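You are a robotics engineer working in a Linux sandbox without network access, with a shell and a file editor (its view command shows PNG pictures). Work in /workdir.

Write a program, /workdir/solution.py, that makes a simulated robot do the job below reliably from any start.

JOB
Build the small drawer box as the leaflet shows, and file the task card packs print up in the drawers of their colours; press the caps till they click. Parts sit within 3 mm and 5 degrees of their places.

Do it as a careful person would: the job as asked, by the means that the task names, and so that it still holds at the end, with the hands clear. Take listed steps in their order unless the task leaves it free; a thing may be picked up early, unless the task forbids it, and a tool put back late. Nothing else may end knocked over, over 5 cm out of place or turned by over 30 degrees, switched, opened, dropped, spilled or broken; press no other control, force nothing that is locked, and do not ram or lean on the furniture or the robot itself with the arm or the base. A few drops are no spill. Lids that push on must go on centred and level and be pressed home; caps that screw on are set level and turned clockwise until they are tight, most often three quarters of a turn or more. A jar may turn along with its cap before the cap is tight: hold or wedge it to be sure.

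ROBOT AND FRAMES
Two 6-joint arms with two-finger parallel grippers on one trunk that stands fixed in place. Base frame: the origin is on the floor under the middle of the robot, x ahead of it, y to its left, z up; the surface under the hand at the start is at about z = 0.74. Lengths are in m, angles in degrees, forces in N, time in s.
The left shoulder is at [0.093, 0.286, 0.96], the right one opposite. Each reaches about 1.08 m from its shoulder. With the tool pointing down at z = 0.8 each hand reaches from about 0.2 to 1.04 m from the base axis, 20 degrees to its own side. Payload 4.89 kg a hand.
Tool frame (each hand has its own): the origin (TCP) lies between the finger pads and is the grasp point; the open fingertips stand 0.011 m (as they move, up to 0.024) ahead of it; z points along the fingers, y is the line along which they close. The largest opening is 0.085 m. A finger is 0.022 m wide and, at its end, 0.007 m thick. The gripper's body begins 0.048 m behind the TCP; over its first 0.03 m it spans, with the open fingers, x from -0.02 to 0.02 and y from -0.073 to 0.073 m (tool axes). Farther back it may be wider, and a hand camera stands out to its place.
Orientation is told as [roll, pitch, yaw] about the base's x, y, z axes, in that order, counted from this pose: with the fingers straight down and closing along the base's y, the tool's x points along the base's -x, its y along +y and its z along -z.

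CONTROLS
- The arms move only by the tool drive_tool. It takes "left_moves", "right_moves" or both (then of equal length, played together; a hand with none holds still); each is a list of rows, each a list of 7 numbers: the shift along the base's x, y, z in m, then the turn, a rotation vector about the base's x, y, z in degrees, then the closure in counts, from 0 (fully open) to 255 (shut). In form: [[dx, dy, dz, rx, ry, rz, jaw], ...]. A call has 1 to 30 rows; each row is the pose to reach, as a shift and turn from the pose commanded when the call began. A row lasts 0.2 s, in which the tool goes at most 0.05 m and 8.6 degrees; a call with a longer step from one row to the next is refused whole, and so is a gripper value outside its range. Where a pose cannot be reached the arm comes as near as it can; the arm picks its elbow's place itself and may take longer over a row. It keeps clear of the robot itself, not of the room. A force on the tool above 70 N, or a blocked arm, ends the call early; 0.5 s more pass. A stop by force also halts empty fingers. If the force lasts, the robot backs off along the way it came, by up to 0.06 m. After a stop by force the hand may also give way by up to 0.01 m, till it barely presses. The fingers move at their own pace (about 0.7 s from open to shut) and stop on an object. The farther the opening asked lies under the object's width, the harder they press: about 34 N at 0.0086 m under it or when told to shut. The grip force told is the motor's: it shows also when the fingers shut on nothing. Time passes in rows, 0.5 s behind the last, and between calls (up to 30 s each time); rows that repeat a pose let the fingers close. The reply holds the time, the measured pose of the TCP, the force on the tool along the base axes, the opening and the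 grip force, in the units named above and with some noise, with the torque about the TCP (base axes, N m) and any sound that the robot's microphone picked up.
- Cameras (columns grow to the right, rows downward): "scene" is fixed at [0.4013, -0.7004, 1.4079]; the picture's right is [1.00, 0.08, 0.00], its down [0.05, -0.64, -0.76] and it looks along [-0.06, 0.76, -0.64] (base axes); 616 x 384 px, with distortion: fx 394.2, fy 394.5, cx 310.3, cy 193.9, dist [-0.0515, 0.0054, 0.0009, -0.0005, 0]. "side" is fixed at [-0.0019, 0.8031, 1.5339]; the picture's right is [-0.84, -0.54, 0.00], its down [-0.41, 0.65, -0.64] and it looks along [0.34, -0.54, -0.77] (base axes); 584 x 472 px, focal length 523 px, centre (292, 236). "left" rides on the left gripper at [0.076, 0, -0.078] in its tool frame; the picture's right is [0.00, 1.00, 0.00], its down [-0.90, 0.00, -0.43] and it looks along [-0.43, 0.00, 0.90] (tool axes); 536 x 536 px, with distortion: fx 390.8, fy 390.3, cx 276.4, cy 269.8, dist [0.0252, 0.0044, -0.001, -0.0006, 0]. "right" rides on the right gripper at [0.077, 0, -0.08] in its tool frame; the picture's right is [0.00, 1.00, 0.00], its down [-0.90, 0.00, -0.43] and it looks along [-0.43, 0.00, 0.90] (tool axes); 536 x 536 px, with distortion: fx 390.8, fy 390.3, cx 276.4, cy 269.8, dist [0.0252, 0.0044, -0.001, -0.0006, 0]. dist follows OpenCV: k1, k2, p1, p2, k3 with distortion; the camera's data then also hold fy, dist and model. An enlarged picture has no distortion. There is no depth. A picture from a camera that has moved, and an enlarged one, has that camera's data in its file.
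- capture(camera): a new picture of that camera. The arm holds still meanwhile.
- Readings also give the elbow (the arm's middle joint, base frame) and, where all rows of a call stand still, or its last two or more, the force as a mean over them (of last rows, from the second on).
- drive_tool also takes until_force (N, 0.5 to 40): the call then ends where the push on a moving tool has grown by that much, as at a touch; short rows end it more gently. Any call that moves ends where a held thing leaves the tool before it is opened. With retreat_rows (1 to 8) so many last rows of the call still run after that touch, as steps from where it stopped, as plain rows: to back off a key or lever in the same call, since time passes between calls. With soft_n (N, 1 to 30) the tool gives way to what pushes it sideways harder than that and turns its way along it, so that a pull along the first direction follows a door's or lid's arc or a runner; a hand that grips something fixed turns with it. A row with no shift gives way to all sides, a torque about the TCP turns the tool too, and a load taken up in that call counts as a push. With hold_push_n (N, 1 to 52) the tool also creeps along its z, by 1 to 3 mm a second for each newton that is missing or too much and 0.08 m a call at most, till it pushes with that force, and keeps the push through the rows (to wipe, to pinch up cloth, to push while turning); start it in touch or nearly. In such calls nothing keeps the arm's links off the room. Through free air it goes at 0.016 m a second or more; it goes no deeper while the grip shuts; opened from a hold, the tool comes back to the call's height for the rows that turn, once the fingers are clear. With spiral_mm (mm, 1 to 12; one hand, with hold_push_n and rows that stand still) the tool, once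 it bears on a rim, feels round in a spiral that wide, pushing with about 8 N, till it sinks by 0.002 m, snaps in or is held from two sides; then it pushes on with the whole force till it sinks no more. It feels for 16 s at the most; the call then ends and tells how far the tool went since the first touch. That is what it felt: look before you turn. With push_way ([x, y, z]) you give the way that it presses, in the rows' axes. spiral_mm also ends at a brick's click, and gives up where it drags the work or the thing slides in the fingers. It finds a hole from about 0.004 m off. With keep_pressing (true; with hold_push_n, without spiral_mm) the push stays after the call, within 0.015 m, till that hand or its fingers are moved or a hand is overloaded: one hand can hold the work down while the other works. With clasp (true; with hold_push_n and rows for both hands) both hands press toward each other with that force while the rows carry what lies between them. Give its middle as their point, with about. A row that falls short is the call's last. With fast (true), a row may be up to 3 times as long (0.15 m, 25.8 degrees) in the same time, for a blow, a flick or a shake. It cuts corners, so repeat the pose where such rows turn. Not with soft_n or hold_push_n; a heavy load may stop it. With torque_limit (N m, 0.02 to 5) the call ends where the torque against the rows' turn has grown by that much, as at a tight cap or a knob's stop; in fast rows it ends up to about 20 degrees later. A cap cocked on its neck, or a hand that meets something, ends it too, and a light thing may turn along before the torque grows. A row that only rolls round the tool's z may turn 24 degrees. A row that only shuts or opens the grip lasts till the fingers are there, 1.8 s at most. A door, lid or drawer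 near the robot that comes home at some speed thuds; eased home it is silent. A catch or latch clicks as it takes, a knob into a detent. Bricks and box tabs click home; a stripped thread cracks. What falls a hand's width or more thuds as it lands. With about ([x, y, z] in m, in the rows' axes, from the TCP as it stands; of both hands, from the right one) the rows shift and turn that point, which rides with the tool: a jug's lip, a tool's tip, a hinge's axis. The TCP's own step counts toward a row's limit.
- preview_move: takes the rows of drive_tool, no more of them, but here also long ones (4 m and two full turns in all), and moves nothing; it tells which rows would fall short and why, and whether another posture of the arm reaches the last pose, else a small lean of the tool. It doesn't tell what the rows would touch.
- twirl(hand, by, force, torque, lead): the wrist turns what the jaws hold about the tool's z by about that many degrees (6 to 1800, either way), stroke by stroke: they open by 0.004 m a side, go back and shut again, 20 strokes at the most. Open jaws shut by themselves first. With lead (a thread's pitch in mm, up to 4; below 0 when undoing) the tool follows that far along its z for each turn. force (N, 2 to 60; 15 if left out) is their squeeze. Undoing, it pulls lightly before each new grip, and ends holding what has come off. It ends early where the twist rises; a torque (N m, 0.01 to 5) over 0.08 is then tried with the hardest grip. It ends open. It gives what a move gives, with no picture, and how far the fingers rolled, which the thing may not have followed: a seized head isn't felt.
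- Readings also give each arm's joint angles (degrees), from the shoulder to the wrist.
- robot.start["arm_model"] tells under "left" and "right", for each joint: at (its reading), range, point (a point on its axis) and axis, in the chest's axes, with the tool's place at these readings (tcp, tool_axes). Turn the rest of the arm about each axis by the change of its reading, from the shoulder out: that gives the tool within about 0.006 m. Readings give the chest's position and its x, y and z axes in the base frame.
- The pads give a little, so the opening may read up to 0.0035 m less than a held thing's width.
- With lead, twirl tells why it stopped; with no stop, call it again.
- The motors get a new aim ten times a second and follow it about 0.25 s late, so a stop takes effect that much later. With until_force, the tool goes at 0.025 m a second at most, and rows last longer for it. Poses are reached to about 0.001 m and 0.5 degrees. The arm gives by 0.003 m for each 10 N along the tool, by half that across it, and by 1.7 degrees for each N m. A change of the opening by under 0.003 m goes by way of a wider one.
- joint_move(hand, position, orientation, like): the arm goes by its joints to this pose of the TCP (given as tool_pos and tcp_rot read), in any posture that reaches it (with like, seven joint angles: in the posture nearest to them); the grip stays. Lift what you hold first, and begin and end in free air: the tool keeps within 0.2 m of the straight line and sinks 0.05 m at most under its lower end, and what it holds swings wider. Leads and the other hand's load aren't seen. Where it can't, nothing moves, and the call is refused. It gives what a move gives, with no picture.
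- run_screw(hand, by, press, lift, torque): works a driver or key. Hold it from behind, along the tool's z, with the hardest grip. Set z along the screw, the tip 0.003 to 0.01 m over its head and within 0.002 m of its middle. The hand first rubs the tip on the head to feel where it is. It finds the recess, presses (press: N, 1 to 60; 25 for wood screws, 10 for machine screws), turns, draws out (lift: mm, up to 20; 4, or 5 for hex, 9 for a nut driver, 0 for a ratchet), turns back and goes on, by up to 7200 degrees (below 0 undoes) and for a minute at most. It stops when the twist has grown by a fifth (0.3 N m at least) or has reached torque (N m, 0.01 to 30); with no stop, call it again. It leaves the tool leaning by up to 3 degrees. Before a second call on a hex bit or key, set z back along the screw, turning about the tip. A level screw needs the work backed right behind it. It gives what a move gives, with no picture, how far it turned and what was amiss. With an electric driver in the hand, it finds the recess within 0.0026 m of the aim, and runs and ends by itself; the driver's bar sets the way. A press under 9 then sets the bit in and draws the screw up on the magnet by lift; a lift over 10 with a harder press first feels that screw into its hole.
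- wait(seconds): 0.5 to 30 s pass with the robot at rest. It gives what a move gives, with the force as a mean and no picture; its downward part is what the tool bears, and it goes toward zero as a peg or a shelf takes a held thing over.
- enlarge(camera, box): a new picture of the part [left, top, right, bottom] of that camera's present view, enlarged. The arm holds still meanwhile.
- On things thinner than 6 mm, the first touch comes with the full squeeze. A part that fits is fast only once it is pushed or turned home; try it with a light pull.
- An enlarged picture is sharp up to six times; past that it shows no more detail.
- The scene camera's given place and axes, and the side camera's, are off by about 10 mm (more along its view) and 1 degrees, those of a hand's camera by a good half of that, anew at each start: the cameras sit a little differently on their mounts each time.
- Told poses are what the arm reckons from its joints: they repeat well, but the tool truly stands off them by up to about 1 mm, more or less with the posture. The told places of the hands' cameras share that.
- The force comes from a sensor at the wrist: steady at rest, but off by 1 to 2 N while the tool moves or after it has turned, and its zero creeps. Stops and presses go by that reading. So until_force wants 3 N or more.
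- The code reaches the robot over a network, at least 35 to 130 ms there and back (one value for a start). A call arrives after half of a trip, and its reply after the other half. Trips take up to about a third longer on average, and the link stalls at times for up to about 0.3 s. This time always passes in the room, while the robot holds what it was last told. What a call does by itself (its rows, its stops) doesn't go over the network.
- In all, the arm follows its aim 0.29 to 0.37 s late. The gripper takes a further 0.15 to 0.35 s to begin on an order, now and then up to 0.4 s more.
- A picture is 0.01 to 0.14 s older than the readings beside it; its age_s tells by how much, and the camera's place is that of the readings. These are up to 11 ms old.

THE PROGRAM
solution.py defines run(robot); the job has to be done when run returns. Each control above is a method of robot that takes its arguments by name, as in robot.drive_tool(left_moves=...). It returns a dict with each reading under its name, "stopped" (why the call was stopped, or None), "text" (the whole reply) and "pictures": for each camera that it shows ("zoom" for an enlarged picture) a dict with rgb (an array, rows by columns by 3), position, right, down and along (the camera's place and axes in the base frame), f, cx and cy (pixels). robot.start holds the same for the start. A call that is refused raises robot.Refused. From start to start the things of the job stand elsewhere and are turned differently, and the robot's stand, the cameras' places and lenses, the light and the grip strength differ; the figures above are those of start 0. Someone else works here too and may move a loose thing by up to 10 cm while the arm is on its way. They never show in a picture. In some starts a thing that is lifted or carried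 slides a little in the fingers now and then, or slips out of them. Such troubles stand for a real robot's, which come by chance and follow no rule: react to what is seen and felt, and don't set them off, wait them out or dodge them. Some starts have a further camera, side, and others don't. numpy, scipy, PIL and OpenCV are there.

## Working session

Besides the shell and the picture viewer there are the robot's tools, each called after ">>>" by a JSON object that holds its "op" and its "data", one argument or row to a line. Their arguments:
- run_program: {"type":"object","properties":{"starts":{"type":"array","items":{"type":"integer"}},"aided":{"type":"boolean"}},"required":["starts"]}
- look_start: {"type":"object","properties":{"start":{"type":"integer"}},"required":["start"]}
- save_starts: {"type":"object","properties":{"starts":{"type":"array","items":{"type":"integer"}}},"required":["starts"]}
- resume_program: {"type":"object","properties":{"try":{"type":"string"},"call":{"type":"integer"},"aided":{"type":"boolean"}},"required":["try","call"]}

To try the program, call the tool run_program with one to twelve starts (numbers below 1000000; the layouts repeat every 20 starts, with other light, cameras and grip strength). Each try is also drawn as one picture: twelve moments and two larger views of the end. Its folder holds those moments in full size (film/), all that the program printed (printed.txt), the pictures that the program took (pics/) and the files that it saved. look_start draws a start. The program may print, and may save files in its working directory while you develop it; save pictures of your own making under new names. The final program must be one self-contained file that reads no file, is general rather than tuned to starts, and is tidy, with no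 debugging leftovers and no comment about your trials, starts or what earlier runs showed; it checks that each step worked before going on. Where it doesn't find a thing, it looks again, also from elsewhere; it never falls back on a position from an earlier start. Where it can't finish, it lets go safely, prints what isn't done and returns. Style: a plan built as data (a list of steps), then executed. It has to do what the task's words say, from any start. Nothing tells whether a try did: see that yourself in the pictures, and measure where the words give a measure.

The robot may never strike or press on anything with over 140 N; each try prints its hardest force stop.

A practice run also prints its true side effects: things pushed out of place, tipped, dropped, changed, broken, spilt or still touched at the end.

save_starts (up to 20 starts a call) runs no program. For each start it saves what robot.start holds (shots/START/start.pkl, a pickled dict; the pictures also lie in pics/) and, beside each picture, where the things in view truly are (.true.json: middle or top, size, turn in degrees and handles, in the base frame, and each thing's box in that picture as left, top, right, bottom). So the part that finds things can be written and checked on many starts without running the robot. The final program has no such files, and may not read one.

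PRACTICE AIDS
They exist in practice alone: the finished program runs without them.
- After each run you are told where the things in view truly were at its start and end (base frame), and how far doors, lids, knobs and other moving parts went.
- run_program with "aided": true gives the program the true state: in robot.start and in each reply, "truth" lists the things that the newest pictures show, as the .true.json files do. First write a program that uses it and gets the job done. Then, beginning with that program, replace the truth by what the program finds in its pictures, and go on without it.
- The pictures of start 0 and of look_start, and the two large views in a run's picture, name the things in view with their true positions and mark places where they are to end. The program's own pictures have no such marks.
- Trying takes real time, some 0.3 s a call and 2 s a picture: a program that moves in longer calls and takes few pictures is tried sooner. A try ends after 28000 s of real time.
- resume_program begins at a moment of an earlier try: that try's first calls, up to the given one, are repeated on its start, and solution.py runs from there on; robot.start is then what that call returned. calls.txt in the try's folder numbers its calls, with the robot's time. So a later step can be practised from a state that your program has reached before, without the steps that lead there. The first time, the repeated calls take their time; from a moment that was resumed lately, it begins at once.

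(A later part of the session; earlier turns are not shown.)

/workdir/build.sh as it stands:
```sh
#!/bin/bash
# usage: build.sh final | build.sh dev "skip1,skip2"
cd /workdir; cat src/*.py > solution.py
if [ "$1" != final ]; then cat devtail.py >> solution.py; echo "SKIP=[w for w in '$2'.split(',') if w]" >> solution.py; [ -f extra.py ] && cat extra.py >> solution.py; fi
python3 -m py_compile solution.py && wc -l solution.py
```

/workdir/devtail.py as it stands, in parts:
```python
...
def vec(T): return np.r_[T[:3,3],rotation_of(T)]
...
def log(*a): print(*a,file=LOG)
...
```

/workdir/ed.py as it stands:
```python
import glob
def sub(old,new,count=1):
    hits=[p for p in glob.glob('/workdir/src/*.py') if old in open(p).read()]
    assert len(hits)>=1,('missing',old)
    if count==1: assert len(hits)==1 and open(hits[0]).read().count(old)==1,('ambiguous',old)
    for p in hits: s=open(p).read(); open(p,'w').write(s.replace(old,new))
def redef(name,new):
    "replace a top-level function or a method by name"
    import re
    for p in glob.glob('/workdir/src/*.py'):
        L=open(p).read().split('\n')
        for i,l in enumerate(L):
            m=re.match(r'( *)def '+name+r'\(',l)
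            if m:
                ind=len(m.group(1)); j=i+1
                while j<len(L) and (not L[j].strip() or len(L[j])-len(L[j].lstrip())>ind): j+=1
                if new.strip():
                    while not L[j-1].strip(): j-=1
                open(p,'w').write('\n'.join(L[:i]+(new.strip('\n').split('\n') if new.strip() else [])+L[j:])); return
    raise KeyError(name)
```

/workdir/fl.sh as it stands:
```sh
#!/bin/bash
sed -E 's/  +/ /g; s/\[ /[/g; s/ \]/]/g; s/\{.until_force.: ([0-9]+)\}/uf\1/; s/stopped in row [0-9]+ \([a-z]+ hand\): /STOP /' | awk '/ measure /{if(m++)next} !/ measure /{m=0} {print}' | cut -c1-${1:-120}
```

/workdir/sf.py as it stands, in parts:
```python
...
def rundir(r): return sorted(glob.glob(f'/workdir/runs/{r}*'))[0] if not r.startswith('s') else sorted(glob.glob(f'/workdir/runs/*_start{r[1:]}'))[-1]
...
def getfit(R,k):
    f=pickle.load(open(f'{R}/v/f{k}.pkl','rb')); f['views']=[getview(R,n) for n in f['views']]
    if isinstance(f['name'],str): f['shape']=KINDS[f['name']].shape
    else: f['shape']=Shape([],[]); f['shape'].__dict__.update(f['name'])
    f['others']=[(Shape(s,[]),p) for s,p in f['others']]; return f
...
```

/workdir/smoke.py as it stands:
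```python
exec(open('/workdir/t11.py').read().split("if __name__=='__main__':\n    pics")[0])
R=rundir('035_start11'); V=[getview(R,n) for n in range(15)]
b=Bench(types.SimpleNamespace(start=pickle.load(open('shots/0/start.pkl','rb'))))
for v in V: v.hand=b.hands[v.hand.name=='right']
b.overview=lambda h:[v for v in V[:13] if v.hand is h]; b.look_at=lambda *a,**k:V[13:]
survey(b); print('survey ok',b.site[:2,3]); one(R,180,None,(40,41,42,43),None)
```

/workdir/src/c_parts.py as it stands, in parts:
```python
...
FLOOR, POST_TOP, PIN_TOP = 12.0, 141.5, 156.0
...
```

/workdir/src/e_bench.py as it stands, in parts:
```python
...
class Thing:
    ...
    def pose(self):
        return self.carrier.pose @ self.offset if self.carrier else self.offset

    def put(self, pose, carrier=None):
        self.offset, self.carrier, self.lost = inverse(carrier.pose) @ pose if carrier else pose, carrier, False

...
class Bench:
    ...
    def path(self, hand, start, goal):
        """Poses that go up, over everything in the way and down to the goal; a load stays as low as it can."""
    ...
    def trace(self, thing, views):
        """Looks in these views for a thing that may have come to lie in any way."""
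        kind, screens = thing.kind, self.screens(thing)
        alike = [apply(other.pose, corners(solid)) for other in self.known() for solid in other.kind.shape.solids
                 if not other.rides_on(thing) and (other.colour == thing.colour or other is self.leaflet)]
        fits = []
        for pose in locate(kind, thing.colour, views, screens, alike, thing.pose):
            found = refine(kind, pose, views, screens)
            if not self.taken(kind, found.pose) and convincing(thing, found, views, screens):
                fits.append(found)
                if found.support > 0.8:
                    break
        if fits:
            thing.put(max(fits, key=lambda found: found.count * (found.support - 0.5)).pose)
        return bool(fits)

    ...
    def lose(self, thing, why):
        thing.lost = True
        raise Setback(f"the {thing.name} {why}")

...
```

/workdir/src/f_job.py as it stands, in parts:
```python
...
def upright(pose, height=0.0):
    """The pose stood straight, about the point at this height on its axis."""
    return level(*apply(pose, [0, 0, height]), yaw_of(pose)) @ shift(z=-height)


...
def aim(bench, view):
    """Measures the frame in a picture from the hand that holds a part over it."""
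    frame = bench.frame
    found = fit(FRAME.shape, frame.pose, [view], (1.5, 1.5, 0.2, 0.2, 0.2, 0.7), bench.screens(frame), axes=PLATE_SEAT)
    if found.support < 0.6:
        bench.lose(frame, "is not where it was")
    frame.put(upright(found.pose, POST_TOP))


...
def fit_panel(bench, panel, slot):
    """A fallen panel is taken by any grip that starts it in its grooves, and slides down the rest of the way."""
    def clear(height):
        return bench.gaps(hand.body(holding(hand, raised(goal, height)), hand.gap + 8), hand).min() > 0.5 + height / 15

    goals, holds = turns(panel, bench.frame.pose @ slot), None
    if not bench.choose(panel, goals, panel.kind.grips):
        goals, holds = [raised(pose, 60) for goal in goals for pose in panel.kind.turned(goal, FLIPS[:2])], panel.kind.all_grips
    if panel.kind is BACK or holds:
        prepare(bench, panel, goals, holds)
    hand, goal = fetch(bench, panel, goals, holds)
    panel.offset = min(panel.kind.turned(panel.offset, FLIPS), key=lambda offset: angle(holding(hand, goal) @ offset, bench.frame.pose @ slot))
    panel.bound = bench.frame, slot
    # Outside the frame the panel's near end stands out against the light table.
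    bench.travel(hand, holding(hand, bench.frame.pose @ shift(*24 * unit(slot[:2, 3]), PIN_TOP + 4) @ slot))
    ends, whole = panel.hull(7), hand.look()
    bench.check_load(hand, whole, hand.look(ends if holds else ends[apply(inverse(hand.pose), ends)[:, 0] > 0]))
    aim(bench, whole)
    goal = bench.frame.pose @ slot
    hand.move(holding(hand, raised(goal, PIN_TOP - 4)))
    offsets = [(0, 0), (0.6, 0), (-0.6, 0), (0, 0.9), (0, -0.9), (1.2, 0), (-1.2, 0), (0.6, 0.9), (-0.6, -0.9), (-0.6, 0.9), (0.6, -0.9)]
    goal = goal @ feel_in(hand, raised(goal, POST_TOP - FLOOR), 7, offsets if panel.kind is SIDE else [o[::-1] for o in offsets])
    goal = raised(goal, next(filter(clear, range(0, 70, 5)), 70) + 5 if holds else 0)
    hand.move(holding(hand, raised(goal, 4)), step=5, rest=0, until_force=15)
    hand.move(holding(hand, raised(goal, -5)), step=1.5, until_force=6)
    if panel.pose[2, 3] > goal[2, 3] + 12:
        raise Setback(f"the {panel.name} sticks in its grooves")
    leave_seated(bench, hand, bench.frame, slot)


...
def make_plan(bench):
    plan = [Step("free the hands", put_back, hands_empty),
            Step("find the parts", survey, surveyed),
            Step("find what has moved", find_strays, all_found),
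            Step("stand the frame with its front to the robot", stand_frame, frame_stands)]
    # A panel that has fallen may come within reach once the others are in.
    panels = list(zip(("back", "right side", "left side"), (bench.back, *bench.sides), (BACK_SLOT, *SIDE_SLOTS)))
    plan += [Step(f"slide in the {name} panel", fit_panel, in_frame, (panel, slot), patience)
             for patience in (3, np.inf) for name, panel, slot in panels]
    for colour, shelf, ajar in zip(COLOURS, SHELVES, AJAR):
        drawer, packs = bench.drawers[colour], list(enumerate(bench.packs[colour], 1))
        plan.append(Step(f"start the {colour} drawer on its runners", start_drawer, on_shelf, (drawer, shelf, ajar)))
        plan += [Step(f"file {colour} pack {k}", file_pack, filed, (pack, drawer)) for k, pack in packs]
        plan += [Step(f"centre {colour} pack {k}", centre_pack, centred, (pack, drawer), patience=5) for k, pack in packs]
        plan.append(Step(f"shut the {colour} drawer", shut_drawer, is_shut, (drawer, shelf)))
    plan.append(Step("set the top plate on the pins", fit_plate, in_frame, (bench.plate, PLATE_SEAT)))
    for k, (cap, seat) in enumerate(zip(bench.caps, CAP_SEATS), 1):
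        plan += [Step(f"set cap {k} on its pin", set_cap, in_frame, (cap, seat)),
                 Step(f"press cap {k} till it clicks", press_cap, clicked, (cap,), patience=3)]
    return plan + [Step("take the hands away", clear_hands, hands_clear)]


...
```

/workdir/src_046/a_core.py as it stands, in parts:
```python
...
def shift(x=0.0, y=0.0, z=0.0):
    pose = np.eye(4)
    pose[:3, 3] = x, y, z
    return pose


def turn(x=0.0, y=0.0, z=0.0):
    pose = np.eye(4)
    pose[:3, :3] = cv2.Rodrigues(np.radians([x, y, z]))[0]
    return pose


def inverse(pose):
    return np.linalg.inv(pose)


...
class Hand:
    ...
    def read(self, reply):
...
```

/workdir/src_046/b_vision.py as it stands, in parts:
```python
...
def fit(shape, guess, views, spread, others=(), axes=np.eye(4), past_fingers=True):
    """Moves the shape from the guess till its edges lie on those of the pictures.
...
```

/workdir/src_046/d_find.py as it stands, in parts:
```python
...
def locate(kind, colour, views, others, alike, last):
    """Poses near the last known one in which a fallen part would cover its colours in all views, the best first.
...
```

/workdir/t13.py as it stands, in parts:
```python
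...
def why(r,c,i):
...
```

```bash
cd /workdir; for s in 500 501 503 505 506 508 509 510 512 517; do echo == $s; grep -E "RESCUE|TRACED|FAIL|feel_in.*until_force.: 5|SEAT| aim " runs/047_start$s/log.txt | grep -vE "pack|drawer|harness" | ./fl.sh 150 | sed -E "s/\[.fit_panel.*//; s/ truth.*//; s/F\[.*uf5//; s/STOP.*/STOP/; s/slide in the //; s/Setback//; s/ d=.*//; s/ panel//g" | awk '/feel_in/{printf "%s", ($NF=="STOP"?"x":"o"); next} / aim /{printf "aim %s %s ",$4,$5; next} {print}' ; done | cut -c1-110 | head -170
```

```text
== 500
aim v[34] s=0.85 o SEAT back [-0. 47.5 12. -0. 0. 0.4]
 TRACED side True at [433.5 43.8 770.5] tilt 72
 RESCUE side tilt 72 -> 0 tool 42 -> 30 gap 77
aim v[47] s=0.73 xo SEAT right side [58.7 0.2 12.6 0.3 0.1 -0.2]
 TRACED side True at [515.7 78.9 766.5] tilt 90
 FAIL left side : ('the side is out of reach') 
 TRACED side True at [509.2 84.6 745.7] tilt 90
 RESCUE side tilt 90 -> 90 tool 0 -> 0 gap 77
 RESCUE side tilt 89 -> 0 tool 44 -> 45 gap 77
aim v[75] s=0.00  FAIL left side : ('the frame is not where it was') 
 TRACED side True at [639.6 -113.7 745.8] tilt 90
 RESCUE side tilt 90 -> 0 tool 60 -> 30 gap 77
 FAIL left side : ('something slipped out of the right hand') 
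 TRACED side True at [648.1 -112.5 745.9] tilt 90
 RESCUE side tilt 90 -> 0 tool 30 -> 60 gap 77
aim v[97] s=0.00  FAIL left side : ('the frame is not where it was') 
 TRACED side True at [648.3 -112.6 745.8] tilt 90
 RESCUE side tilt 90 -> 0 tool 45 -> 45 gap 77
aim v[111] s=1.00 o SEAT left side [-58.5 0.1 12.6 -0.1 0.1 -179.9]
 FAIL stand the frame with its front to the robot : ('the frame is not where it was seen') ['stand_frame:1834'
== 501
 FAIL stand the frame with its front to the robot : ('the frame does not sit in the fingers as it should') ['s
 TRACED back True at [536.8 -120.6 795.2] tilt 32
 RESCUE back tilt 32 -> 0 tool 32 -> 0 gap 4
aim v[41] s=0.81 o SEAT back [0. 48.1 12. -0. -0. -0.1]
 TRACED side True at [490.6 -209. 803.9] tilt 33
 FAIL right side : ('the side is out of reach') 
 TRACED side True at [490.6 -208.8 803.5] tilt 33
 FAIL right side : ('the side is out of reach') 
 TRACED side True at [490.5 -209.1 802.9] tilt 33
 FAIL left side : ('the side is not where it was seen') 
 TRACED side True at [484.8 -170.9 810.9] tilt 4
 RESCUE side tilt 3 -> 0 tool 33 -> 30 gap 77
 TRACED side True at [550.1 60.3 806.3] tilt 58
 RESCUE side tilt 58 -> 0 tool 28 -> 30 gap 7
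aim v[87] s=0.90 xo FAIL left side : ('the side sticks in its grooves') 
 TRACED side True at [552.9 61.6 807.8] tilt 56
 FAIL right side : ('the side is not where it was seen') 
 TRACED side True at [491.7 -187.2 791.1] tilt 63
 RESCUE side tilt 62 -> 0 tool 2 -> 60 gap 77
aim v[107] s=0.00  FAIL right side : ('the frame is not where it was') 
 TRACED side True at [492.2 -180. 775.4] tilt 90
 RESCUE side tilt 90 -> 180 tool 45 -> 45 gap 77
aim v[121] s=0.00  FAIL right side : ('the frame is not where it was') 
 TRACED side True at [493.1 -180. 776.] tilt 90
 RESCUE side tilt 90 -> 0 tool 45 -> 45 gap 77
aim v[140] s=0.89 o SEAT right side [58.6 0.3 12. 0. 0. -0.5]
 RESCUE side tilt 56 -> 0 tool 26 -> 30 gap 7
aim v[147] s=0.87 xo FAIL left side : ('the side sticks in its grooves') 
 TRACED side True at [556.3 61.2 809.5] tilt 53
 RESCUE side tilt 53 -> 0 tool 8 -> 45 gap 7
aim v[162] s=0.84 o FAIL left side : ('the side sticks in its grooves') 
 TRACED side True at [557. 61.2 810.1] tilt 52
 RESCUE side tilt 52 -> 0 tool 7 -> 45 gap 7
aim v[177] s=0.93 xo SEAT left side [-59. 0.2 12. -0. 0. 179.6]
== 503
aim v[26] s=0.85 o SEAT back [0. 48.2 12. 0. 0. -0.1]
 TRACED side True at [590.6 -14.7 834.9] tilt 0
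aim v[37] s=0.85 o SEAT right side [58.7 0. 12. 0. 0. -0.2]
 TRACED side True at [588.4 16.2 770.2] tilt 89
 RESCUE side tilt 90 -> 0 tool 44 -> 45 gap 77
aim v[50] s=0.94 o SEAT left side [-58.6 -0.2 13.2 -0. 0.4 179.8]
== 505
aim v[30] s=0.86 o SEAT back [-0. 47.5 12. 0. 0. 0.1]
 TRACED side True at [528.3 3.7 810.] tilt 44
 RESCUE side tilt 45 -> 0 tool 37 -> 30 gap 77
aim v[43] s=0.78 o SEAT right side [58.6 1.2 12. 0. -0. -0.2]
 TRACED side True at [392.7 5.3 745.5] tilt 90
 RESCUE side tilt 90 -> 90 tool 0 -> 0 gap 77
 RESCUE side tilt 90 -> 0 tool 30 -> 60 gap 77
aim v[60] s=0.84 o FAIL left side : ('the side is not to be seen in its place') 
 TRACED side False at [515.6 150.7 816.5] tilt 0
 FAIL find what has moved : ('the side is not to be seen') ['find_strays:1823', '_find:2285', 'find_again:1361
 TRACED side True at [318.3 275.2 917.] tilt 45
 FAIL left side : ('the side is not where it was seen') 
 TRACED side False at [318.3 275.2 917.] tilt 45
 FAIL find what has moved : ('the side is not to be seen') ['find_strays:1823', '_find:2285', 'find_again:1361
 TRACED side False at [318.3 275.2 917.] tilt 45
 FAIL find what has moved : ('the side is not to be seen') ['find_strays:1823', '_find:2285', 'find_again:1361
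 FAIL GIVEUP side
== 506
aim v[34] s=0.88 o SEAT back [0. 47.8 12. -0. 0. -0.2]
 TRACED side True at [534.9 -59.3 802.9] tilt 33
 RESCUE side tilt 33 -> 0 tool 3 -> 30 gap 77
aim v[47] s=0.85 o SEAT right side [58.9 0.4 12. -0. -0. 0.1]
 TRACED side True at [412.9 127.5 752.4] tilt 78
 RESCUE side tilt 80 -> 90 tool 20 -> 30 gap 77
 FAIL left side : ('the side is not where it was seen') 
 TRACED side True at [345.4 293.5 760.6] tilt 76
 RESCUE side tilt 76 -> 90 tool 29 -> 15 gap 77
 RESCUE side tilt 89 -> 0 tool 44 -> 45 gap 77
aim v[80] s=0.98 o SEAT left side [-58.9 0.2 12.1 0. 0.3 179.8]
== 508
aim v[32] s=0.87 o SEAT back [-0. 47.2 12. -0. -0. -0.4]
 TRACED side True at [563.8 20. 782.7] tilt 90
 FAIL right side : ('the side is not where it was seen') 
 TRACED side True at [562.9 20.3 782.6] tilt 90
 FAIL right side : ('the side is not where it was seen') 
 TRACED side True at [562.7 20.2 782.8] tilt 90
 TRACED side True at [600.5 28.8 787.2] tilt 93
 RESCUE side tilt 94 -> 0 tool 64 -> 30 gap 77
aim v[65] s=0.92 o SEAT left side [-58.6 0.5 12. -0. -0. -179.5]
 FAIL right side : ('the right hand finds no way') 
 FAIL right side : ('the side is not where it was seen') 
 TRACED side True at [567.6 26.1 767.] tilt 98
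 RESCUE side tilt 98 -> 180 tool 37 -> 45 gap 77
aim v[81] s=1.00 o SEAT right side [58.4 -0.1 12.1 0.2 -0. -0.]
== 509
aim v[32] s=0.85 o SEAT back [-0. 47.9 12. -0. 0. 0.3]
 TRACED side True at [500.1 12.6 778.1] tilt 90
 FAIL right side : ('the side is out of reach') 
 TRACED side True at [500.2 12.5 778.5] tilt 90
 FAIL right side : ('the side is out of reach') 
 TRACED side True at [500.2 12.5 778.4] tilt 90
 TRACED side True at [494.6 100.1 804.3] tilt 6
 RESCUE side tilt 6 -> 0 tool 6 -> 0 gap 7
aim v[78] s=0.94 o SEAT left side [-59.4 -0.9 12. -0. 0. -179.5]
 FAIL right side : ('the side is out of reach') 
 TRACED side False at [500. 13.1 778.4] tilt 90
 FAIL find what has moved : ('the side is not to be seen') ['find_strays:1823', '_find:2285', 'find_again:1361
 TRACED side False at [500. 13.1 778.4] tilt 90
 FAIL find what has moved : ('the side is not to be seen') ['find_strays:1823', '_find:2285', 'find_again:1361
 FAIL GIVEUP side
== 510
 TRACED back True at [648.9 145.1 796.3] tilt 90
 RESCUE back tilt 89 -> 0 tool 46 -> 45 gap 4
aim v[39] s=0.78 o SEAT back [0. 48. 12. -0. -0. -0.2]
 TRACED side True at [582.1 -113.5 834.8] tilt 0
aim v[50] s=0.88 o SEAT right side [58.6 -1. 12. -0. 0. 0.]
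 TRACED side True at [579.6 244.1 772.6] tilt 92
 RESCUE side tilt 92 -> 180 tool 41 -> 60 gap 77
aim v[68] s=0.75 o SEAT left side [-58.6 -0.2 12.3 0.1 0.2 -179.8]
== 512
 FAIL stand the frame with its front to the robot : ('something slipped out of the left hand') ['stand_frame:1
aim v[38] s=0.90 o SEAT back [0. 47.8 12. 0. -0. 0.]
 TRACED side True at [448.2 -233.6 762.7] tilt 75
 RESCUE side tilt 75 -> 90 tool 15 -> 30 gap 77
 FAIL right side : ('something slipped out of the right hand') 
 TRACED side True at [446.9 -233.7 763.1] tilt 75
 RESCUE side tilt 74 -> 0 tool 14 -> 60 gap 77
aim v[59] s=0.85 o SEAT right side [58.1 -0. 12. 0. -0. 0.]
 TRACED side True at [480.5 -134.7 770.4] tilt 90
 RESCUE side tilt 90 -> 180 tool 45 -> 45 gap 77
aim v[72] s=0.96 o SEAT left side [-58.2 -0.7 12. 0. -0. 180.]
== 517
aim v[30] s=0.88 o SEAT back [0. 47. 12. -0. -0. 0.3]
 TRACED side True at [454.8 -77.4 769.5] tilt 90
 FAIL right side : ('the side is out of reach') 
 TRACED side True at [421.3 -7.2 754.5] tilt 94
 RESCUE side tilt 94 -> 0 tool 35 -> 60 gap 77
aim v[49] s=0.00  FAIL right side : ('the frame is not where it was') 
 TRACED side True at [422.2 -7.5 755.1] tilt 94
 TRACED side True at [593.9 -27.4 774.3] tilt 90
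 RESCUE side tilt 90 -> 90 tool 37 -> 0 gap 77
 RESCUE side tilt 90 -> 0 tool 30 -> 60 gap 77
aim v[73] s=0.00  FAIL left side : ('the frame is not where it was') 
 TRACED side True at [702.9 -315.6 745.6] tilt 90
 RESCUE side tilt 90 -> 0 tool 30 -> 60 gap 77
aim v[87] s=0.00  FAIL left side : ('the frame is not where it was') 
 TRACED side True at [702.7 -315.7 744.9] tilt 90
 RESCUE side tilt 95 -> 0 tool 35 -> 60 gap 77
aim v[101] s=0.00  FAIL right side : ('the frame is not where it was') 
 TRACED side True at [422.2 -8.4 755.4] tilt 94
 RESCUE side tilt 94 -> 0 tool 49 -> 45 gap 77
aim v[115] s=0.00  FAIL right side : ('the frame is not where it was') 
 TRACED side True at [422.9 -8.3 755.] tilt 94
 RESCUE side tilt 94 -> 0 tool 35 -> 60 gap 77
aim v[129] s=0.00  FAIL right side : ('the frame is not where it was') 
 TRACED side True at [423.4 -8.7 755.2] tilt 92
```

```bash
cd /workdir && grep -n -A12 "^class Fit" src/b_vision.py; sed -n '/RESCUE side panel tilt 90 -> 0 tool 30/,/FAIL/p' runs/047_start505/log.txt | sed -E 's/  +/ /g' | cut -c1-150 | head -40; echo; sed -n '/RESCUE side panel tilt 58/,/FAIL/p' runs/047_start501/log.txt | ./fl.sh 150 | tail -8; grep -n "STEP slide in the right" runs/047_start509/log.txt
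```

```text
185:class Fit:
186-    pose: np.ndarray
187-    support: float = 0.0
188-    count: int = 0
189-    matches: list = field(default_factory=list)
190-
191-    @property
192-    def evidence(self):
193-        """The number of edge points that were found, less twice those that were not."""
194-        return self.count * (3 * self.support - 2)
195-
196-
197-def fit(shape, guess, views, spread, others=(), axes=np.eye(4), past_fingers=True):
 RESCUE side panel tilt 90 -> 0 tool 30 -> 60 gap 77
 #273 lift r [ 691.8 -253.6 787.4] F[ 0.5 0.2 -1.4] g77.2 
 #275 route r [ 642.3 -121.6 1055.7] F[ 0.7 -2.4 -1.2] g77.2 
 #276 route r [ 516.3 162.1 1032.7] F[ 1.6 -4. -3.7] g77.2 
 fit334 measure side v[60, 61] s=0.76 n=558 d=[18.4 -0.5 0.4 -0.3 -8.5 -0. ] at [517. 196.6 911.8]
 fit335 measure side v[60, 61] s=0.76 n=557 d=[18.4 -0.5 3.3 -0.3 -8.5 -0. ] at [517. 196.6 911.8]
 fit336 measure side v[60, 61] s=0.76 n=555 d=[18.4 -0.6 6.3 -0.3 -8.5 -0. ] at [517. 196.6 911.8]
 fit337 measure side v[60, 61] s=0.76 n=556 d=[18.4 -0.6 9.2 -0.3 -8.5 -0. ] at [517.1 196.5 911.7]
 fit338 measure side v[60, 61] s=0.61 n=468 d=[22.1 -1.3 -0. -0.4 -9.3 0.1] at [517.8 200.2 899.4]
 fit339 measure side v[60, 61] s=0.44 n=444 d=[-1.5 -1.4 2.7 -0.5 2.5 -0.1] at [517.7 176.6 899.2]
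 fit340 measure side v[60, 61] s=0.42 n=414 d=[ 5.4 -0.1 0.1 -0. -1.1 0.1] at [516.5 183.5 893.6]
 fit341 measure side v[60, 61] s=0.28 n=234 d=[-4.6 0.6 2.9 -0. 1.6 0.1] at [515.6 129.7 911.3]
 fit342 measure side v[60, 61] s=0.36 n=347 d=[ 0.7 0.8 5.1 0.5 -0.1 0.3] at [515.5 153.9 907.3]
 fit343 measure side v[60, 61] s=0.43 n=370 d=[ 5.9 -1.3 4.6 -0.5 -0.9 -0. ] at [517.7 178. 905.8]
 fit344 measure side v[60, 61] s=0.61 n=412 d=[ 9.9 1.3 0.8 0.6 -4.2 -0.2] at [515.2 201.4 905.9]
 fit345 measure side v[60, 61] s=0.48 n=233 d=[-0.3 -0.4 -3.1 -0.2 0. -0.1] at [516.9 211.6 906.1]
 fit346 measure side v[60, 61] s=0.34 n=357 d=[10.9 0.5 4.3 0.1 -4.6 0.3] at [515.7 147.8 912.5]
 fit347 measure side v[60, 61] s=0.41 n=433 d=[2.1 0.3 0.8 0. 1.5 0.1] at [516. 157.6 907.9]
 fit348 measure side v[60, 61] s=0.46 n=451 d=[ 1.9 0.4 -1.7 0.2 1.3 0.3] at [516. 177. 904.7]
 fit349 measure side v[60, 61] s=0.75 n=553 d=[ 2.3 -0.5 2.9 -0.3 1.5 -0. ] at [517. 196.6 911.8]
 fit350 measure side v[60, 61] s=0.58 n=232 d=[ 7.6 -1.3 -3.8 -0.4 -5.5 -0.1] at [518. 222.2 913.3]
 fit351 measure side v[60, 61] s=0.34 n=355 d=[ 9.8 0.4 -0.2 0.4 -5.1 0.6] at [515.8 148.3 913.8]
 fit352 measure side v[60, 61] s=0.40 n=409 d=[-1.2 -0.5 -0.3 -0.2 0.6 0.1] at [516.8 157.1 912.7]
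 fit353 measure side v[60, 61] s=0.76 n=558 d=[18.4 -0.5 0.4 -0.3 -8.5 -0. ] at [517. 196.6 911.8]
 fit354 measure side v[60, 61] s=0.76 n=555 d=[-1.6 -0.5 -1.7 -0.3 1.5 -0. ] at [517. 196.6 911.8]
 fit355 measure side v[60, 61] s=0.67 n=400 d=[-7.5 -0.5 6.3 -0.3 3.6 0. ] at [517. 207.6 922.9]
 fit356 measure side v[60, 61] s=0.31 n=318 d=[10.5 -0.3 -0.1 -0.3 -6.7 0.1] at [516.5 151.9 918.8]
 fit357 measure side v[60, 61] s=0.39 n=392 d=[-3.4 0.9 -5.3 0.3 0.5 0.4] at [515.4 157.1 913.3]
 fit358 measure side v[60, 61] s=0.48 n=383 d=[10.9 1.6 2.7 0.9 -6.5 0.5] at [514.9 192.1 919.4]
 fit359 measure side v[60, 61] s=0.76 n=560 d=[-5.4 -0.5 -6.3 -0.2 1.5 -0. ] at [517. 196.6 911.9]
 fit360 measure side v[60, 61] s=0.68 n=212 d=[17.4 -0.4 -2.7 -0.1 -6.6 0.1] at [517.1 237.1 928. ]
 fit361 measure side v[60, 61] s=0.27 n=275 d=[ 5.5 -1. -1. -0.8 -4.3 -0.2] at [517.2 150. 924.9]
 fit362 measure side v[60, 61] s=0.37 n=390 d=[ 4.1 -0.6 0.5 -0.2 -0.4 0.1] at [516.9 168.6 922.9]
 fit363 measure side v[60, 61] s=0.37 n=333 d=[11.4 -0. 3. -0. -6.5 0.1] at [516.5 195.6 924.9]
 fit364 measure side v[60, 61] s=0.47 n=359 d=[-4.5 0. -8.4 -0.2 0.6 0.1] at [516.5 200.8 915.2]
 fit365 measure side v[60, 61] s=0.57 n=416 d=[ 5.2 -0.3 -3.6 -0.1 -2.3 0.1] at [517. 229. 928.2]
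 fit366 measure side v[60, 61] s=0.26 n=268 d=[ 0.8 -0.4 2.9 -0.4 0.5 -0.2] at [516.6 134.8 903.4]
 fit367 measure side v[60, 61] s=0.32 n=319 d=[-2. -0.3 -1.6 -0.2 -0.1 -0.6] at [516.5 150.1 895.1]
 fit368 measure side v[60, 61] s=0.40 n=299 d=[ 9.8 1.2 -0.6 0.4 -4.3 0.1] at [515.3 182. 894.5]
 fit369 measure side v[60, 61] s=0.62 n=427 d=[11. 1.4 3. 1.1 -4. -0.1] at [515.1 202.1 902.3]

 #356 feel_in l [437.7 43.9 1014.4] F[0.7 0.1 -0.4] g6.7 uf5 STOP the force on the tool changed by as much as was asked; the c 
 #357 feel_in l [436.6 44.4 1032.2] F[0.4 -0.1 -0.7] g6.7 uf10 
 #358 feel_in l [436.8 44.3 1024.2] F[-0.4 0.1 -0.6] g6.7 uf8 
 #359 feel_in l [437.9 44.9 1020.1] F[0.4 -0.5 -0.5] g6.7 uf8 
 #360 feel_in l [436.6 44.5 1013.] F[-1.6 0.6 4.1] g6.7 uf5 
 #361 fit_panel l [438.5 45. 906.4] F[1.9 0.8 1.8] g6.7 uf15 STOP the force on the tool changed by as much as was asked; the 
 #362 fit_panel l [438.1 45. 906.4] F[2.2 0.1 1.1] g6.7 uf6 STOP the force on the tool changed by as much as was asked; the c 
 FAIL slide in the left side panel : Setback('the side panel sticks in its grooves') ['fit_panel:1869']
152:STEP slide in the right side panel t=485 cpu=62 call=146
212:STEP slide in the right side panel t=556 cpu=78 call=175
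234:STEP slide in the right side panel t=668 cpu=103 call=212
349:STEP slide in the right side panel t=975 cpu=148 call=327
```

```bash
cd /workdir && sed -n '/RESCUE side panel tilt 90 -> 0 tool 30/,/FAIL/p' runs/047_start505/log.txt | grep -v measure | ./fl.sh 130 | tail -22;  sed -n '/RESCUE side panel tilt 58/,/FAIL/p' runs/047_start501/log.txt | ./fl.sh 130 | head -12; S=400 python3 sf.py 047_start505 334 v62 v63 v64 v65 v71 v72; python3 - <<'EOF'
exec(open('/workdir/t13.py').read().split("if __name__=='__main__':\n    for a")[0])
b,t=why('047_start509',146,3); print(np.round(inverse(b.frame.pose)@t.pose,2))
EOF
```

```text
 fit441 aim frame v[60] s=0.84 n=356 d=[0.3 -1.2 -0.1 0. -0. -0.2] at [514.4 95.8 739.9]
 #279 fit_panel r [514.2 136.7 1031.9] F[3. -3.7 -1.8] g77.2 
 #280 feel_in r [514.6 136.7 1023.1] F[-0.7 -0.7 -0.9] g77.2 uf10 
 #281 feel_in r [514.7 137. 1016.8] F[-0.1 -0.5 0.2] g77.2 uf8 
 #282 feel_in r [514.6 137.1 1011.6] F[0.4 0.4 -1.3] g77.2 uf8 
 #283 feel_in r [514.4 136.6 1002.5] F[-0.1 -0.5 -0.5] g77.2 uf5 
 #284 fit_panel r [514.5 136.6 908.4] F[-0.2 0.4 -0.2] g77.2 uf15 
 #285 fit_panel r [514.4 135.9 901.5] F[1.2 -3.5 2.1] g77.2 uf6 
 #286 release r [514. 137. 900.3] F[0.4 0.2 0.4] g85.3 
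 #287 rise r [513.9 136.8 964.9] F[0.5 -0.3 -0.4] g85.3 
 #288 rise r [514. 136.8 964.9] F[0.6 0.1 -0.3] g85.3 
 fit442 settle_flat side v[62] s=0.39 n=57 d=[-0.8 0.5 -0. -0. 0. -1.2] at [514.2 153.8 751.9]
 #291 route r [290.5 -849.9 1080.2] F[-1. 1.6 1.5] g85.3 
 #292 route r [289.9 -850.3 1080.4] F[-1.1 1.3 1.1] g85.3 
 #294 route l [491.9 133.2 1040.2] F[-1.8 -1.8 -8.7] g85.3 
 #297 route l [633.2 215.1 1040.4] F[-5.1 -2.7 -8.7] g85.3 
 #300 route l [518.3 122.3 1040.1] F[-1.4 -2.5 -13.3] g85.3 
 fit443 settle_flat frame v[64, 63, 65] s=0.94 n=1352 d=[-0.2 1.3 0.2 -0. -0. 0.2] at [515.7 96.1 740.]
 fit444 <lambda> side v[63, 65, 64] s=0.45 n=443 d=[-5.1 0.6 -4.6 -0.6 0.5 -1.2] at [515.1 149.7 747.4]
 fit445 <lambda> side v[63, 65, 64] s=0.45 n=443 d=[-5.1 0.6 -4.6 -0.6 0.5 -1.2] at [515.1 149.7 747.4]
 fit446 check_seated side v[63, 65, 64] s=0.45 n=443 d=[-5.1 0.6 -4.6 -0.6 0.5 -1.2] at [515.1 149.7 747.4]
 FAIL slide in the left side panel : Setback('the side panel is not to be seen in its place') ['fit_panel:1870', 'leave_seated:175
 RESCUE side panel tilt 58 -> 0 tool 28 -> 30 gap 7
 #346 lift l [588.5 57.1 903.4] F[0.3 0.5 -0.9] g6.7 
 #348 route l [475.1 64.9 1060.1] F[-1.8 0.4 -1.1] g6.7 
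 #349 route l [437.8 68.2 1047.4] F[-2.5 0. -0.6] g6.7 
 fit547 measure side v[87, 88] s=0.86 n=544 d=[0.2 0.4 -0.9 0.5 -0.1 0.] at [475.8 70.3 910.9]
 fit554 aim frame v[87] s=0.90 n=600 d=[0.6 -0.6 0.2 -0.1 0. -0.1] at [476.2 -13.5 740.2]
 #352 fit_panel l [437.7 44.3 1039.9] F[-1.8 1.1 -1.] g6.7 
 #353 feel_in l [437.4 43.2 1032.] F[-0.4 -0.1 -0.3] g6.7 uf10 
 #354 feel_in l [437.2 44.2 1025.8] F[1.4 -0.2 1.8] g6.7 uf8 
 #355 feel_in l [436.7 43.8 1018.7] F[1.1 0.8 0.] g6.7 uf8 
 #356 feel_in l [437.7 43.9 1014.4] F[0.7 0.1 -0.4] g6.7 uf5 STOP the force on the tool changed by as much as was asked; the c 
 #357 feel_in l [436.6 44.4 1032.2] F[0.4 -0.1 -0.7] g6.7 uf10 
047_start509 side panel [ 585. -120.  746.   -0.   -0.   90.] places [[720.0, -341.0], [744.0, -341.0], [720.0, -365.0]] grips 314
   {'OK7/0': 16, 'OK7/15': 32, 'OK7/60': 16, 'OK7/45': 19, 'OK7/30': 24, 'reach': 38, 'leaflet': 11, 'frame': 60, 'table': 4, 'OK77/30': 12, 'OK77/45': 12, 'OK77/60': 4, 'OK77/15': 8, 'OK77/0': 4}
  ways 20  ways 20  6s
[[ -1.     0.     0.   145.58]
 [ -0.    -1.    -0.    89.49]
 [  0.    -0.     1.     5.81]
 [  0.     0.     0.     1.  ]]
```

View /workdir/v/a.jpg

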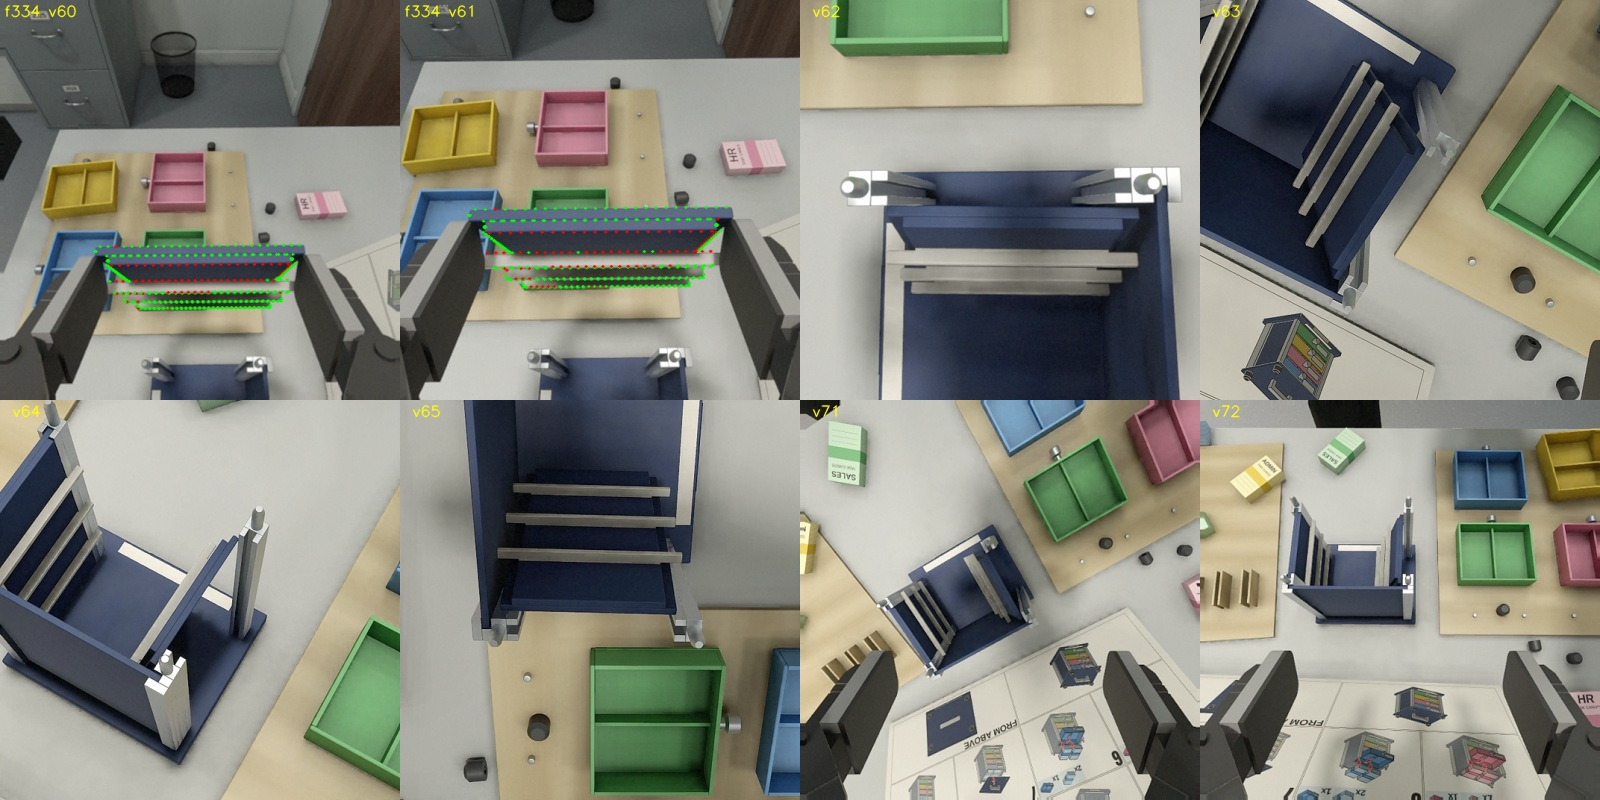

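```bash
cd /workdir && python3 - <<'EOF'
exec(open('/workdir/t13.py').read().split("if __name__=='__main__':\n    for a")[0])
b,t=why('047_start509',175,3); print(np.round(inverse(b.frame.pose)@t.pose,2))
b,t=why('047_start501',int([l for l in open('/workdir/runs/047_start501/log.txt') if 'STEP slide in the right' in l][1].split('call=')[1]),3)
f=getfit(rundir('047_start505'),334); ax=f['kw']['axes']; out=[]
for x,z,tip in itertools.product((-3,0,3),(-3,0,3),range(-12,13,3)):
    s=shift(x,0,z)@turn(y=tip); r=fit(f['shape'],f['guess']@ax@s@inverse(ax),f['views'],f['spread'],f['others'],axes=ax@inverse(s)); out.append((round(r.support,2),r.count,x,z,tip,np.round(vec(inverse(f['guess'])@r.pose),1).tolist()))
for o in sorted(out)[::-1][:12]: print(o)
EOF
sed -n 197,262p src/b_vision.py
```

```text
047_start509 side panel [495. -52. 774. -79.  48.  39.] places [[471.0, 254.0], [720.0, -341.0], [471.0, 230.0]] grips 314
   {'frame': 94, 'reach': 36, 'side panel': 2, 'table': 20, 'back panel': 8}
  ways 0  ways 0  3s
[[ 0.06 -0.09 -0.99 77.72]
 [ 0.54 -0.83  0.11 -1.01]
 [-0.84 -0.55  0.   34.49]
 [ 0.    0.    0.    1.  ]]
047_start501 side panel [ 491. -240.  747.  -26.   26.   87.] places [[336.0, -223.0], [682.0, -342.0], [360.0, -223.0]] grips 314
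   {'side panel': 133, 'frame': 56, 'reach': 20, 'table': 4, 'OK77/57': 4, 'top plate': 1}
  ways 0  ways 0  4s
(np.float64(0.77), 734, 3, 3, 0, [18.4, -0.5, 0.4, -0.2, -8.5, -0.1])
(np.float64(0.76), 734, 3, 3, 12, [18.4, -0.5, 0.4, -0.3, -8.5, -0.0])
(np.float64(0.76), 734, 3, 3, 9, [18.4, -0.5, 0.4, -0.2, -8.5, -0.0])
(np.float64(0.76), 734, 3, 3, 6, [18.4, -0.5, 0.4, -0.2, -8.5, -0.0])
(np.float64(0.76), 734, 3, 3, 3, [18.4, -0.5, 0.4, -0.2, -8.5, -0.0])
(np.float64(0.76), 734, 3, 0, 12, [18.4, -0.5, 0.4, -0.2, -8.5, -0.0])
(np.float64(0.76), 734, 3, 0, 9, [18.4, -0.5, 0.4, -0.2, -8.5, -0.0])
(np.float64(0.76), 734, 3, 0, 6, [18.4, -0.5, 0.4, -0.3, -8.5, -0.0])
(np.float64(0.76), 734, 3, 0, 3, [18.4, -0.5, 0.4, -0.2, -8.5, -0.0])
(np.float64(0.76), 734, 3, 0, 0, [18.4, -0.5, 0.4, -0.2, -8.5, -0.1])
(np.float64(0.76), 734, 3, -3, 9, [18.4, -0.5, 0.4, -0.2, -8.5, -0.0])
(np.float64(0.76), 734, 3, -3, 0, [18.4, -0.5, 0.4, -0.2, -8.5, -0.0])
def fit(shape, guess, views, spread, others=(), axes=np.eye(4), past_fingers=True):
    """Moves the shape from the guess till its edges lie on those of the pictures.

    spread tells how far off the guess may be along and about the given axes of the shape.
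    """
    def placed(change):
        return guess @ axes @ nudge(change * spread) @ inverse(axes)

    spread = np.maximum(np.array(spread, float), 1e-3)
    total, result = np.zeros(6), Fit(guess)
    for tries, reach, widths in ((400, 45, (4, 3, 2, 1.5, 1, 1)), (40, 10, (2, 1.5, 1, 1, 0.8)), (1, 5, (1, 0.8, 0.8, 0.8))):
        pose = placed(total)
        found = [(view, *edge_samples(shape, pose, view, others, past_fingers)) for view in views]
        found = [entry for entry in found if len(entry[1])]
        if sum(len(entry[1]) for entry in found) < 6:
            return result
        slopes = np.vstack([
            np.stack([np.sum((view.project(apply(placed(total + 0.01 * axis), points)) - pixels)
                             * normals, axis=1) * 100 for axis in np.eye(6)], axis=1)
            for view, points, pixels, normals in found])
        places, clarity = (np.vstack(part) for part in zip(*(view.edge_table(*rest, reach) for view, _, *rest in found)))
        # One pixel, or as many as 0.3 mm take up, or as many as several views may disagree by.
        grain = np.concatenate([view.focal[0] * np.maximum(0.3 / np.linalg.norm(apply(pose, points) - view.eye, axis=1),
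                                                           0.002 * (len(views) > 1)) for view, points, _, _ in found]).clip(1)

        def match(changes, width):
            rows = np.arange(0, len(slopes), 1 + len(slopes) * len(changes) // 1_500_000)
            offsets = changes @ slopes[rows].T
            columns = np.round(2 * (offsets + reach)).astype(int).clip(0, 4 * reach)
            misses = (places[rows, columns] - offsets) / grain[rows]
            return misses, clarity[rows, columns] * np.exp(-0.5 * (misses / width) ** 2)

        def best(changes, width, count):
            scores = match(changes, width)[1].mean(axis=1) - 0.004 * np.sum((total + changes) ** 2, axis=1)
            return changes[np.argsort(-scores)[:count]]

        changes = np.random.default_rng(0).normal(size=(10 * tries - 9, 6)) * (0.8 if tries > 100 else 0.25)
        changes[0] = 0
        changes = np.vstack([changes[:1], best(changes, widths[0], tries // 5)])
        design = slopes / grain[:, None]
        products = (design[:, :, None] * design[:, None, :]).reshape(-1, 36)
        for width in widths:
            misses, weights = match(changes, width)
            normal = (weights @ products).reshape(-1, 6, 6) + np.eye(6)
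            changes = changes + np.linalg.solve(normal, ((weights * misses) @ design - total - changes)[..., None])[..., 0]
        change = best(changes, widths[-1], 1)
        misses = match(change, 1)[0][0]
        total = total + change[0]
        good, offsets = np.abs(misses) < 1.1, misses * grain + slopes @ change[0]
        ends = np.cumsum([len(entry[1]) for entry in found])[:-1]
        matches = [(view, points[ok], (pixels + normals * offset[:, None])[ok], normals[ok])
                   for (view, points, pixels, normals), ok, offset in zip(found, np.split(good, ends), np.split(offsets, ends))]
        result = Fit(placed(total), good.mean(), len(good), matches)
    return result


# ---------------------------------------------------------------- camera calibration

PAD = FULL_GAP / 2
PAD_LINES = [((-5, PAD, 11), (7, PAD, 11)), ((-10.9, PAD, 5), (-10.9, PAD, -12)), ((11, PAD + 1.6, 6), (11, PAD + 1.6, -23)),
             *[((10, PAD + 0.7, 9.1), (10, PAD + 1.8, 9.1))] * 5]
PAD_EDGES = Shape([], [np.multiply(line, [1, side, 1]) for line in PAD_LINES for side in (1, -1)], spacing=0.7)


def feature_pairs(views):
    """Pixels that show the same spot, for each two views."""
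```

```bash
cd /workdir && cat > /tmp/e.py <<'EOF'
import sys; sys.path.insert(0,'/workdir')
from ed import *
sub('''    if found.support < 0.6:
        bench.lose(frame, "is not where it was")
    frame.put(upright(found.pose, POST_TOP))
''','''    if found.support > 0.6:
        frame.put(upright(found.pose, POST_TOP))
    elif found.count > 40:
        bench.lose(frame, "is not where it was")
''')
sub('Measures the frame in a picture from the hand that holds a part over it.','Measures the frame, as far as it shows in a picture from the hand that holds a part over it.')
sub("for pose in locate(kind, thing.colour, views, screens, alike, thing.pose):","for pose in (*locate(kind, thing.colour, views, screens, alike, thing.pose), thing.pose):")
sub("    if panel.pose[2, 3] > goal[2, 3] + 12:","    if panel.pose[2, 3] > bench.frame.pose[2, 3] + 100:")
EOF
python3 /tmp/e.py; : > extra.py; ./build.sh final; python3 smoke.py 2>&1 | tail -3; python3 mock.py 5 2>&1 | tail -3; ./build.sh dev ""; cp -r src src_048
```

```text
2149 solution.py
survey ok [454.03  24.94]
035_start11 180 side panel True 4s err [   1. -180.   -0.] tilt 18 0.47/1787 c15 e12 | 0.87/1785 c1 e1
5 1 ['pink pack'] [517.58  95.66] rows 3893 cpu 23
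2260 solution.py
```

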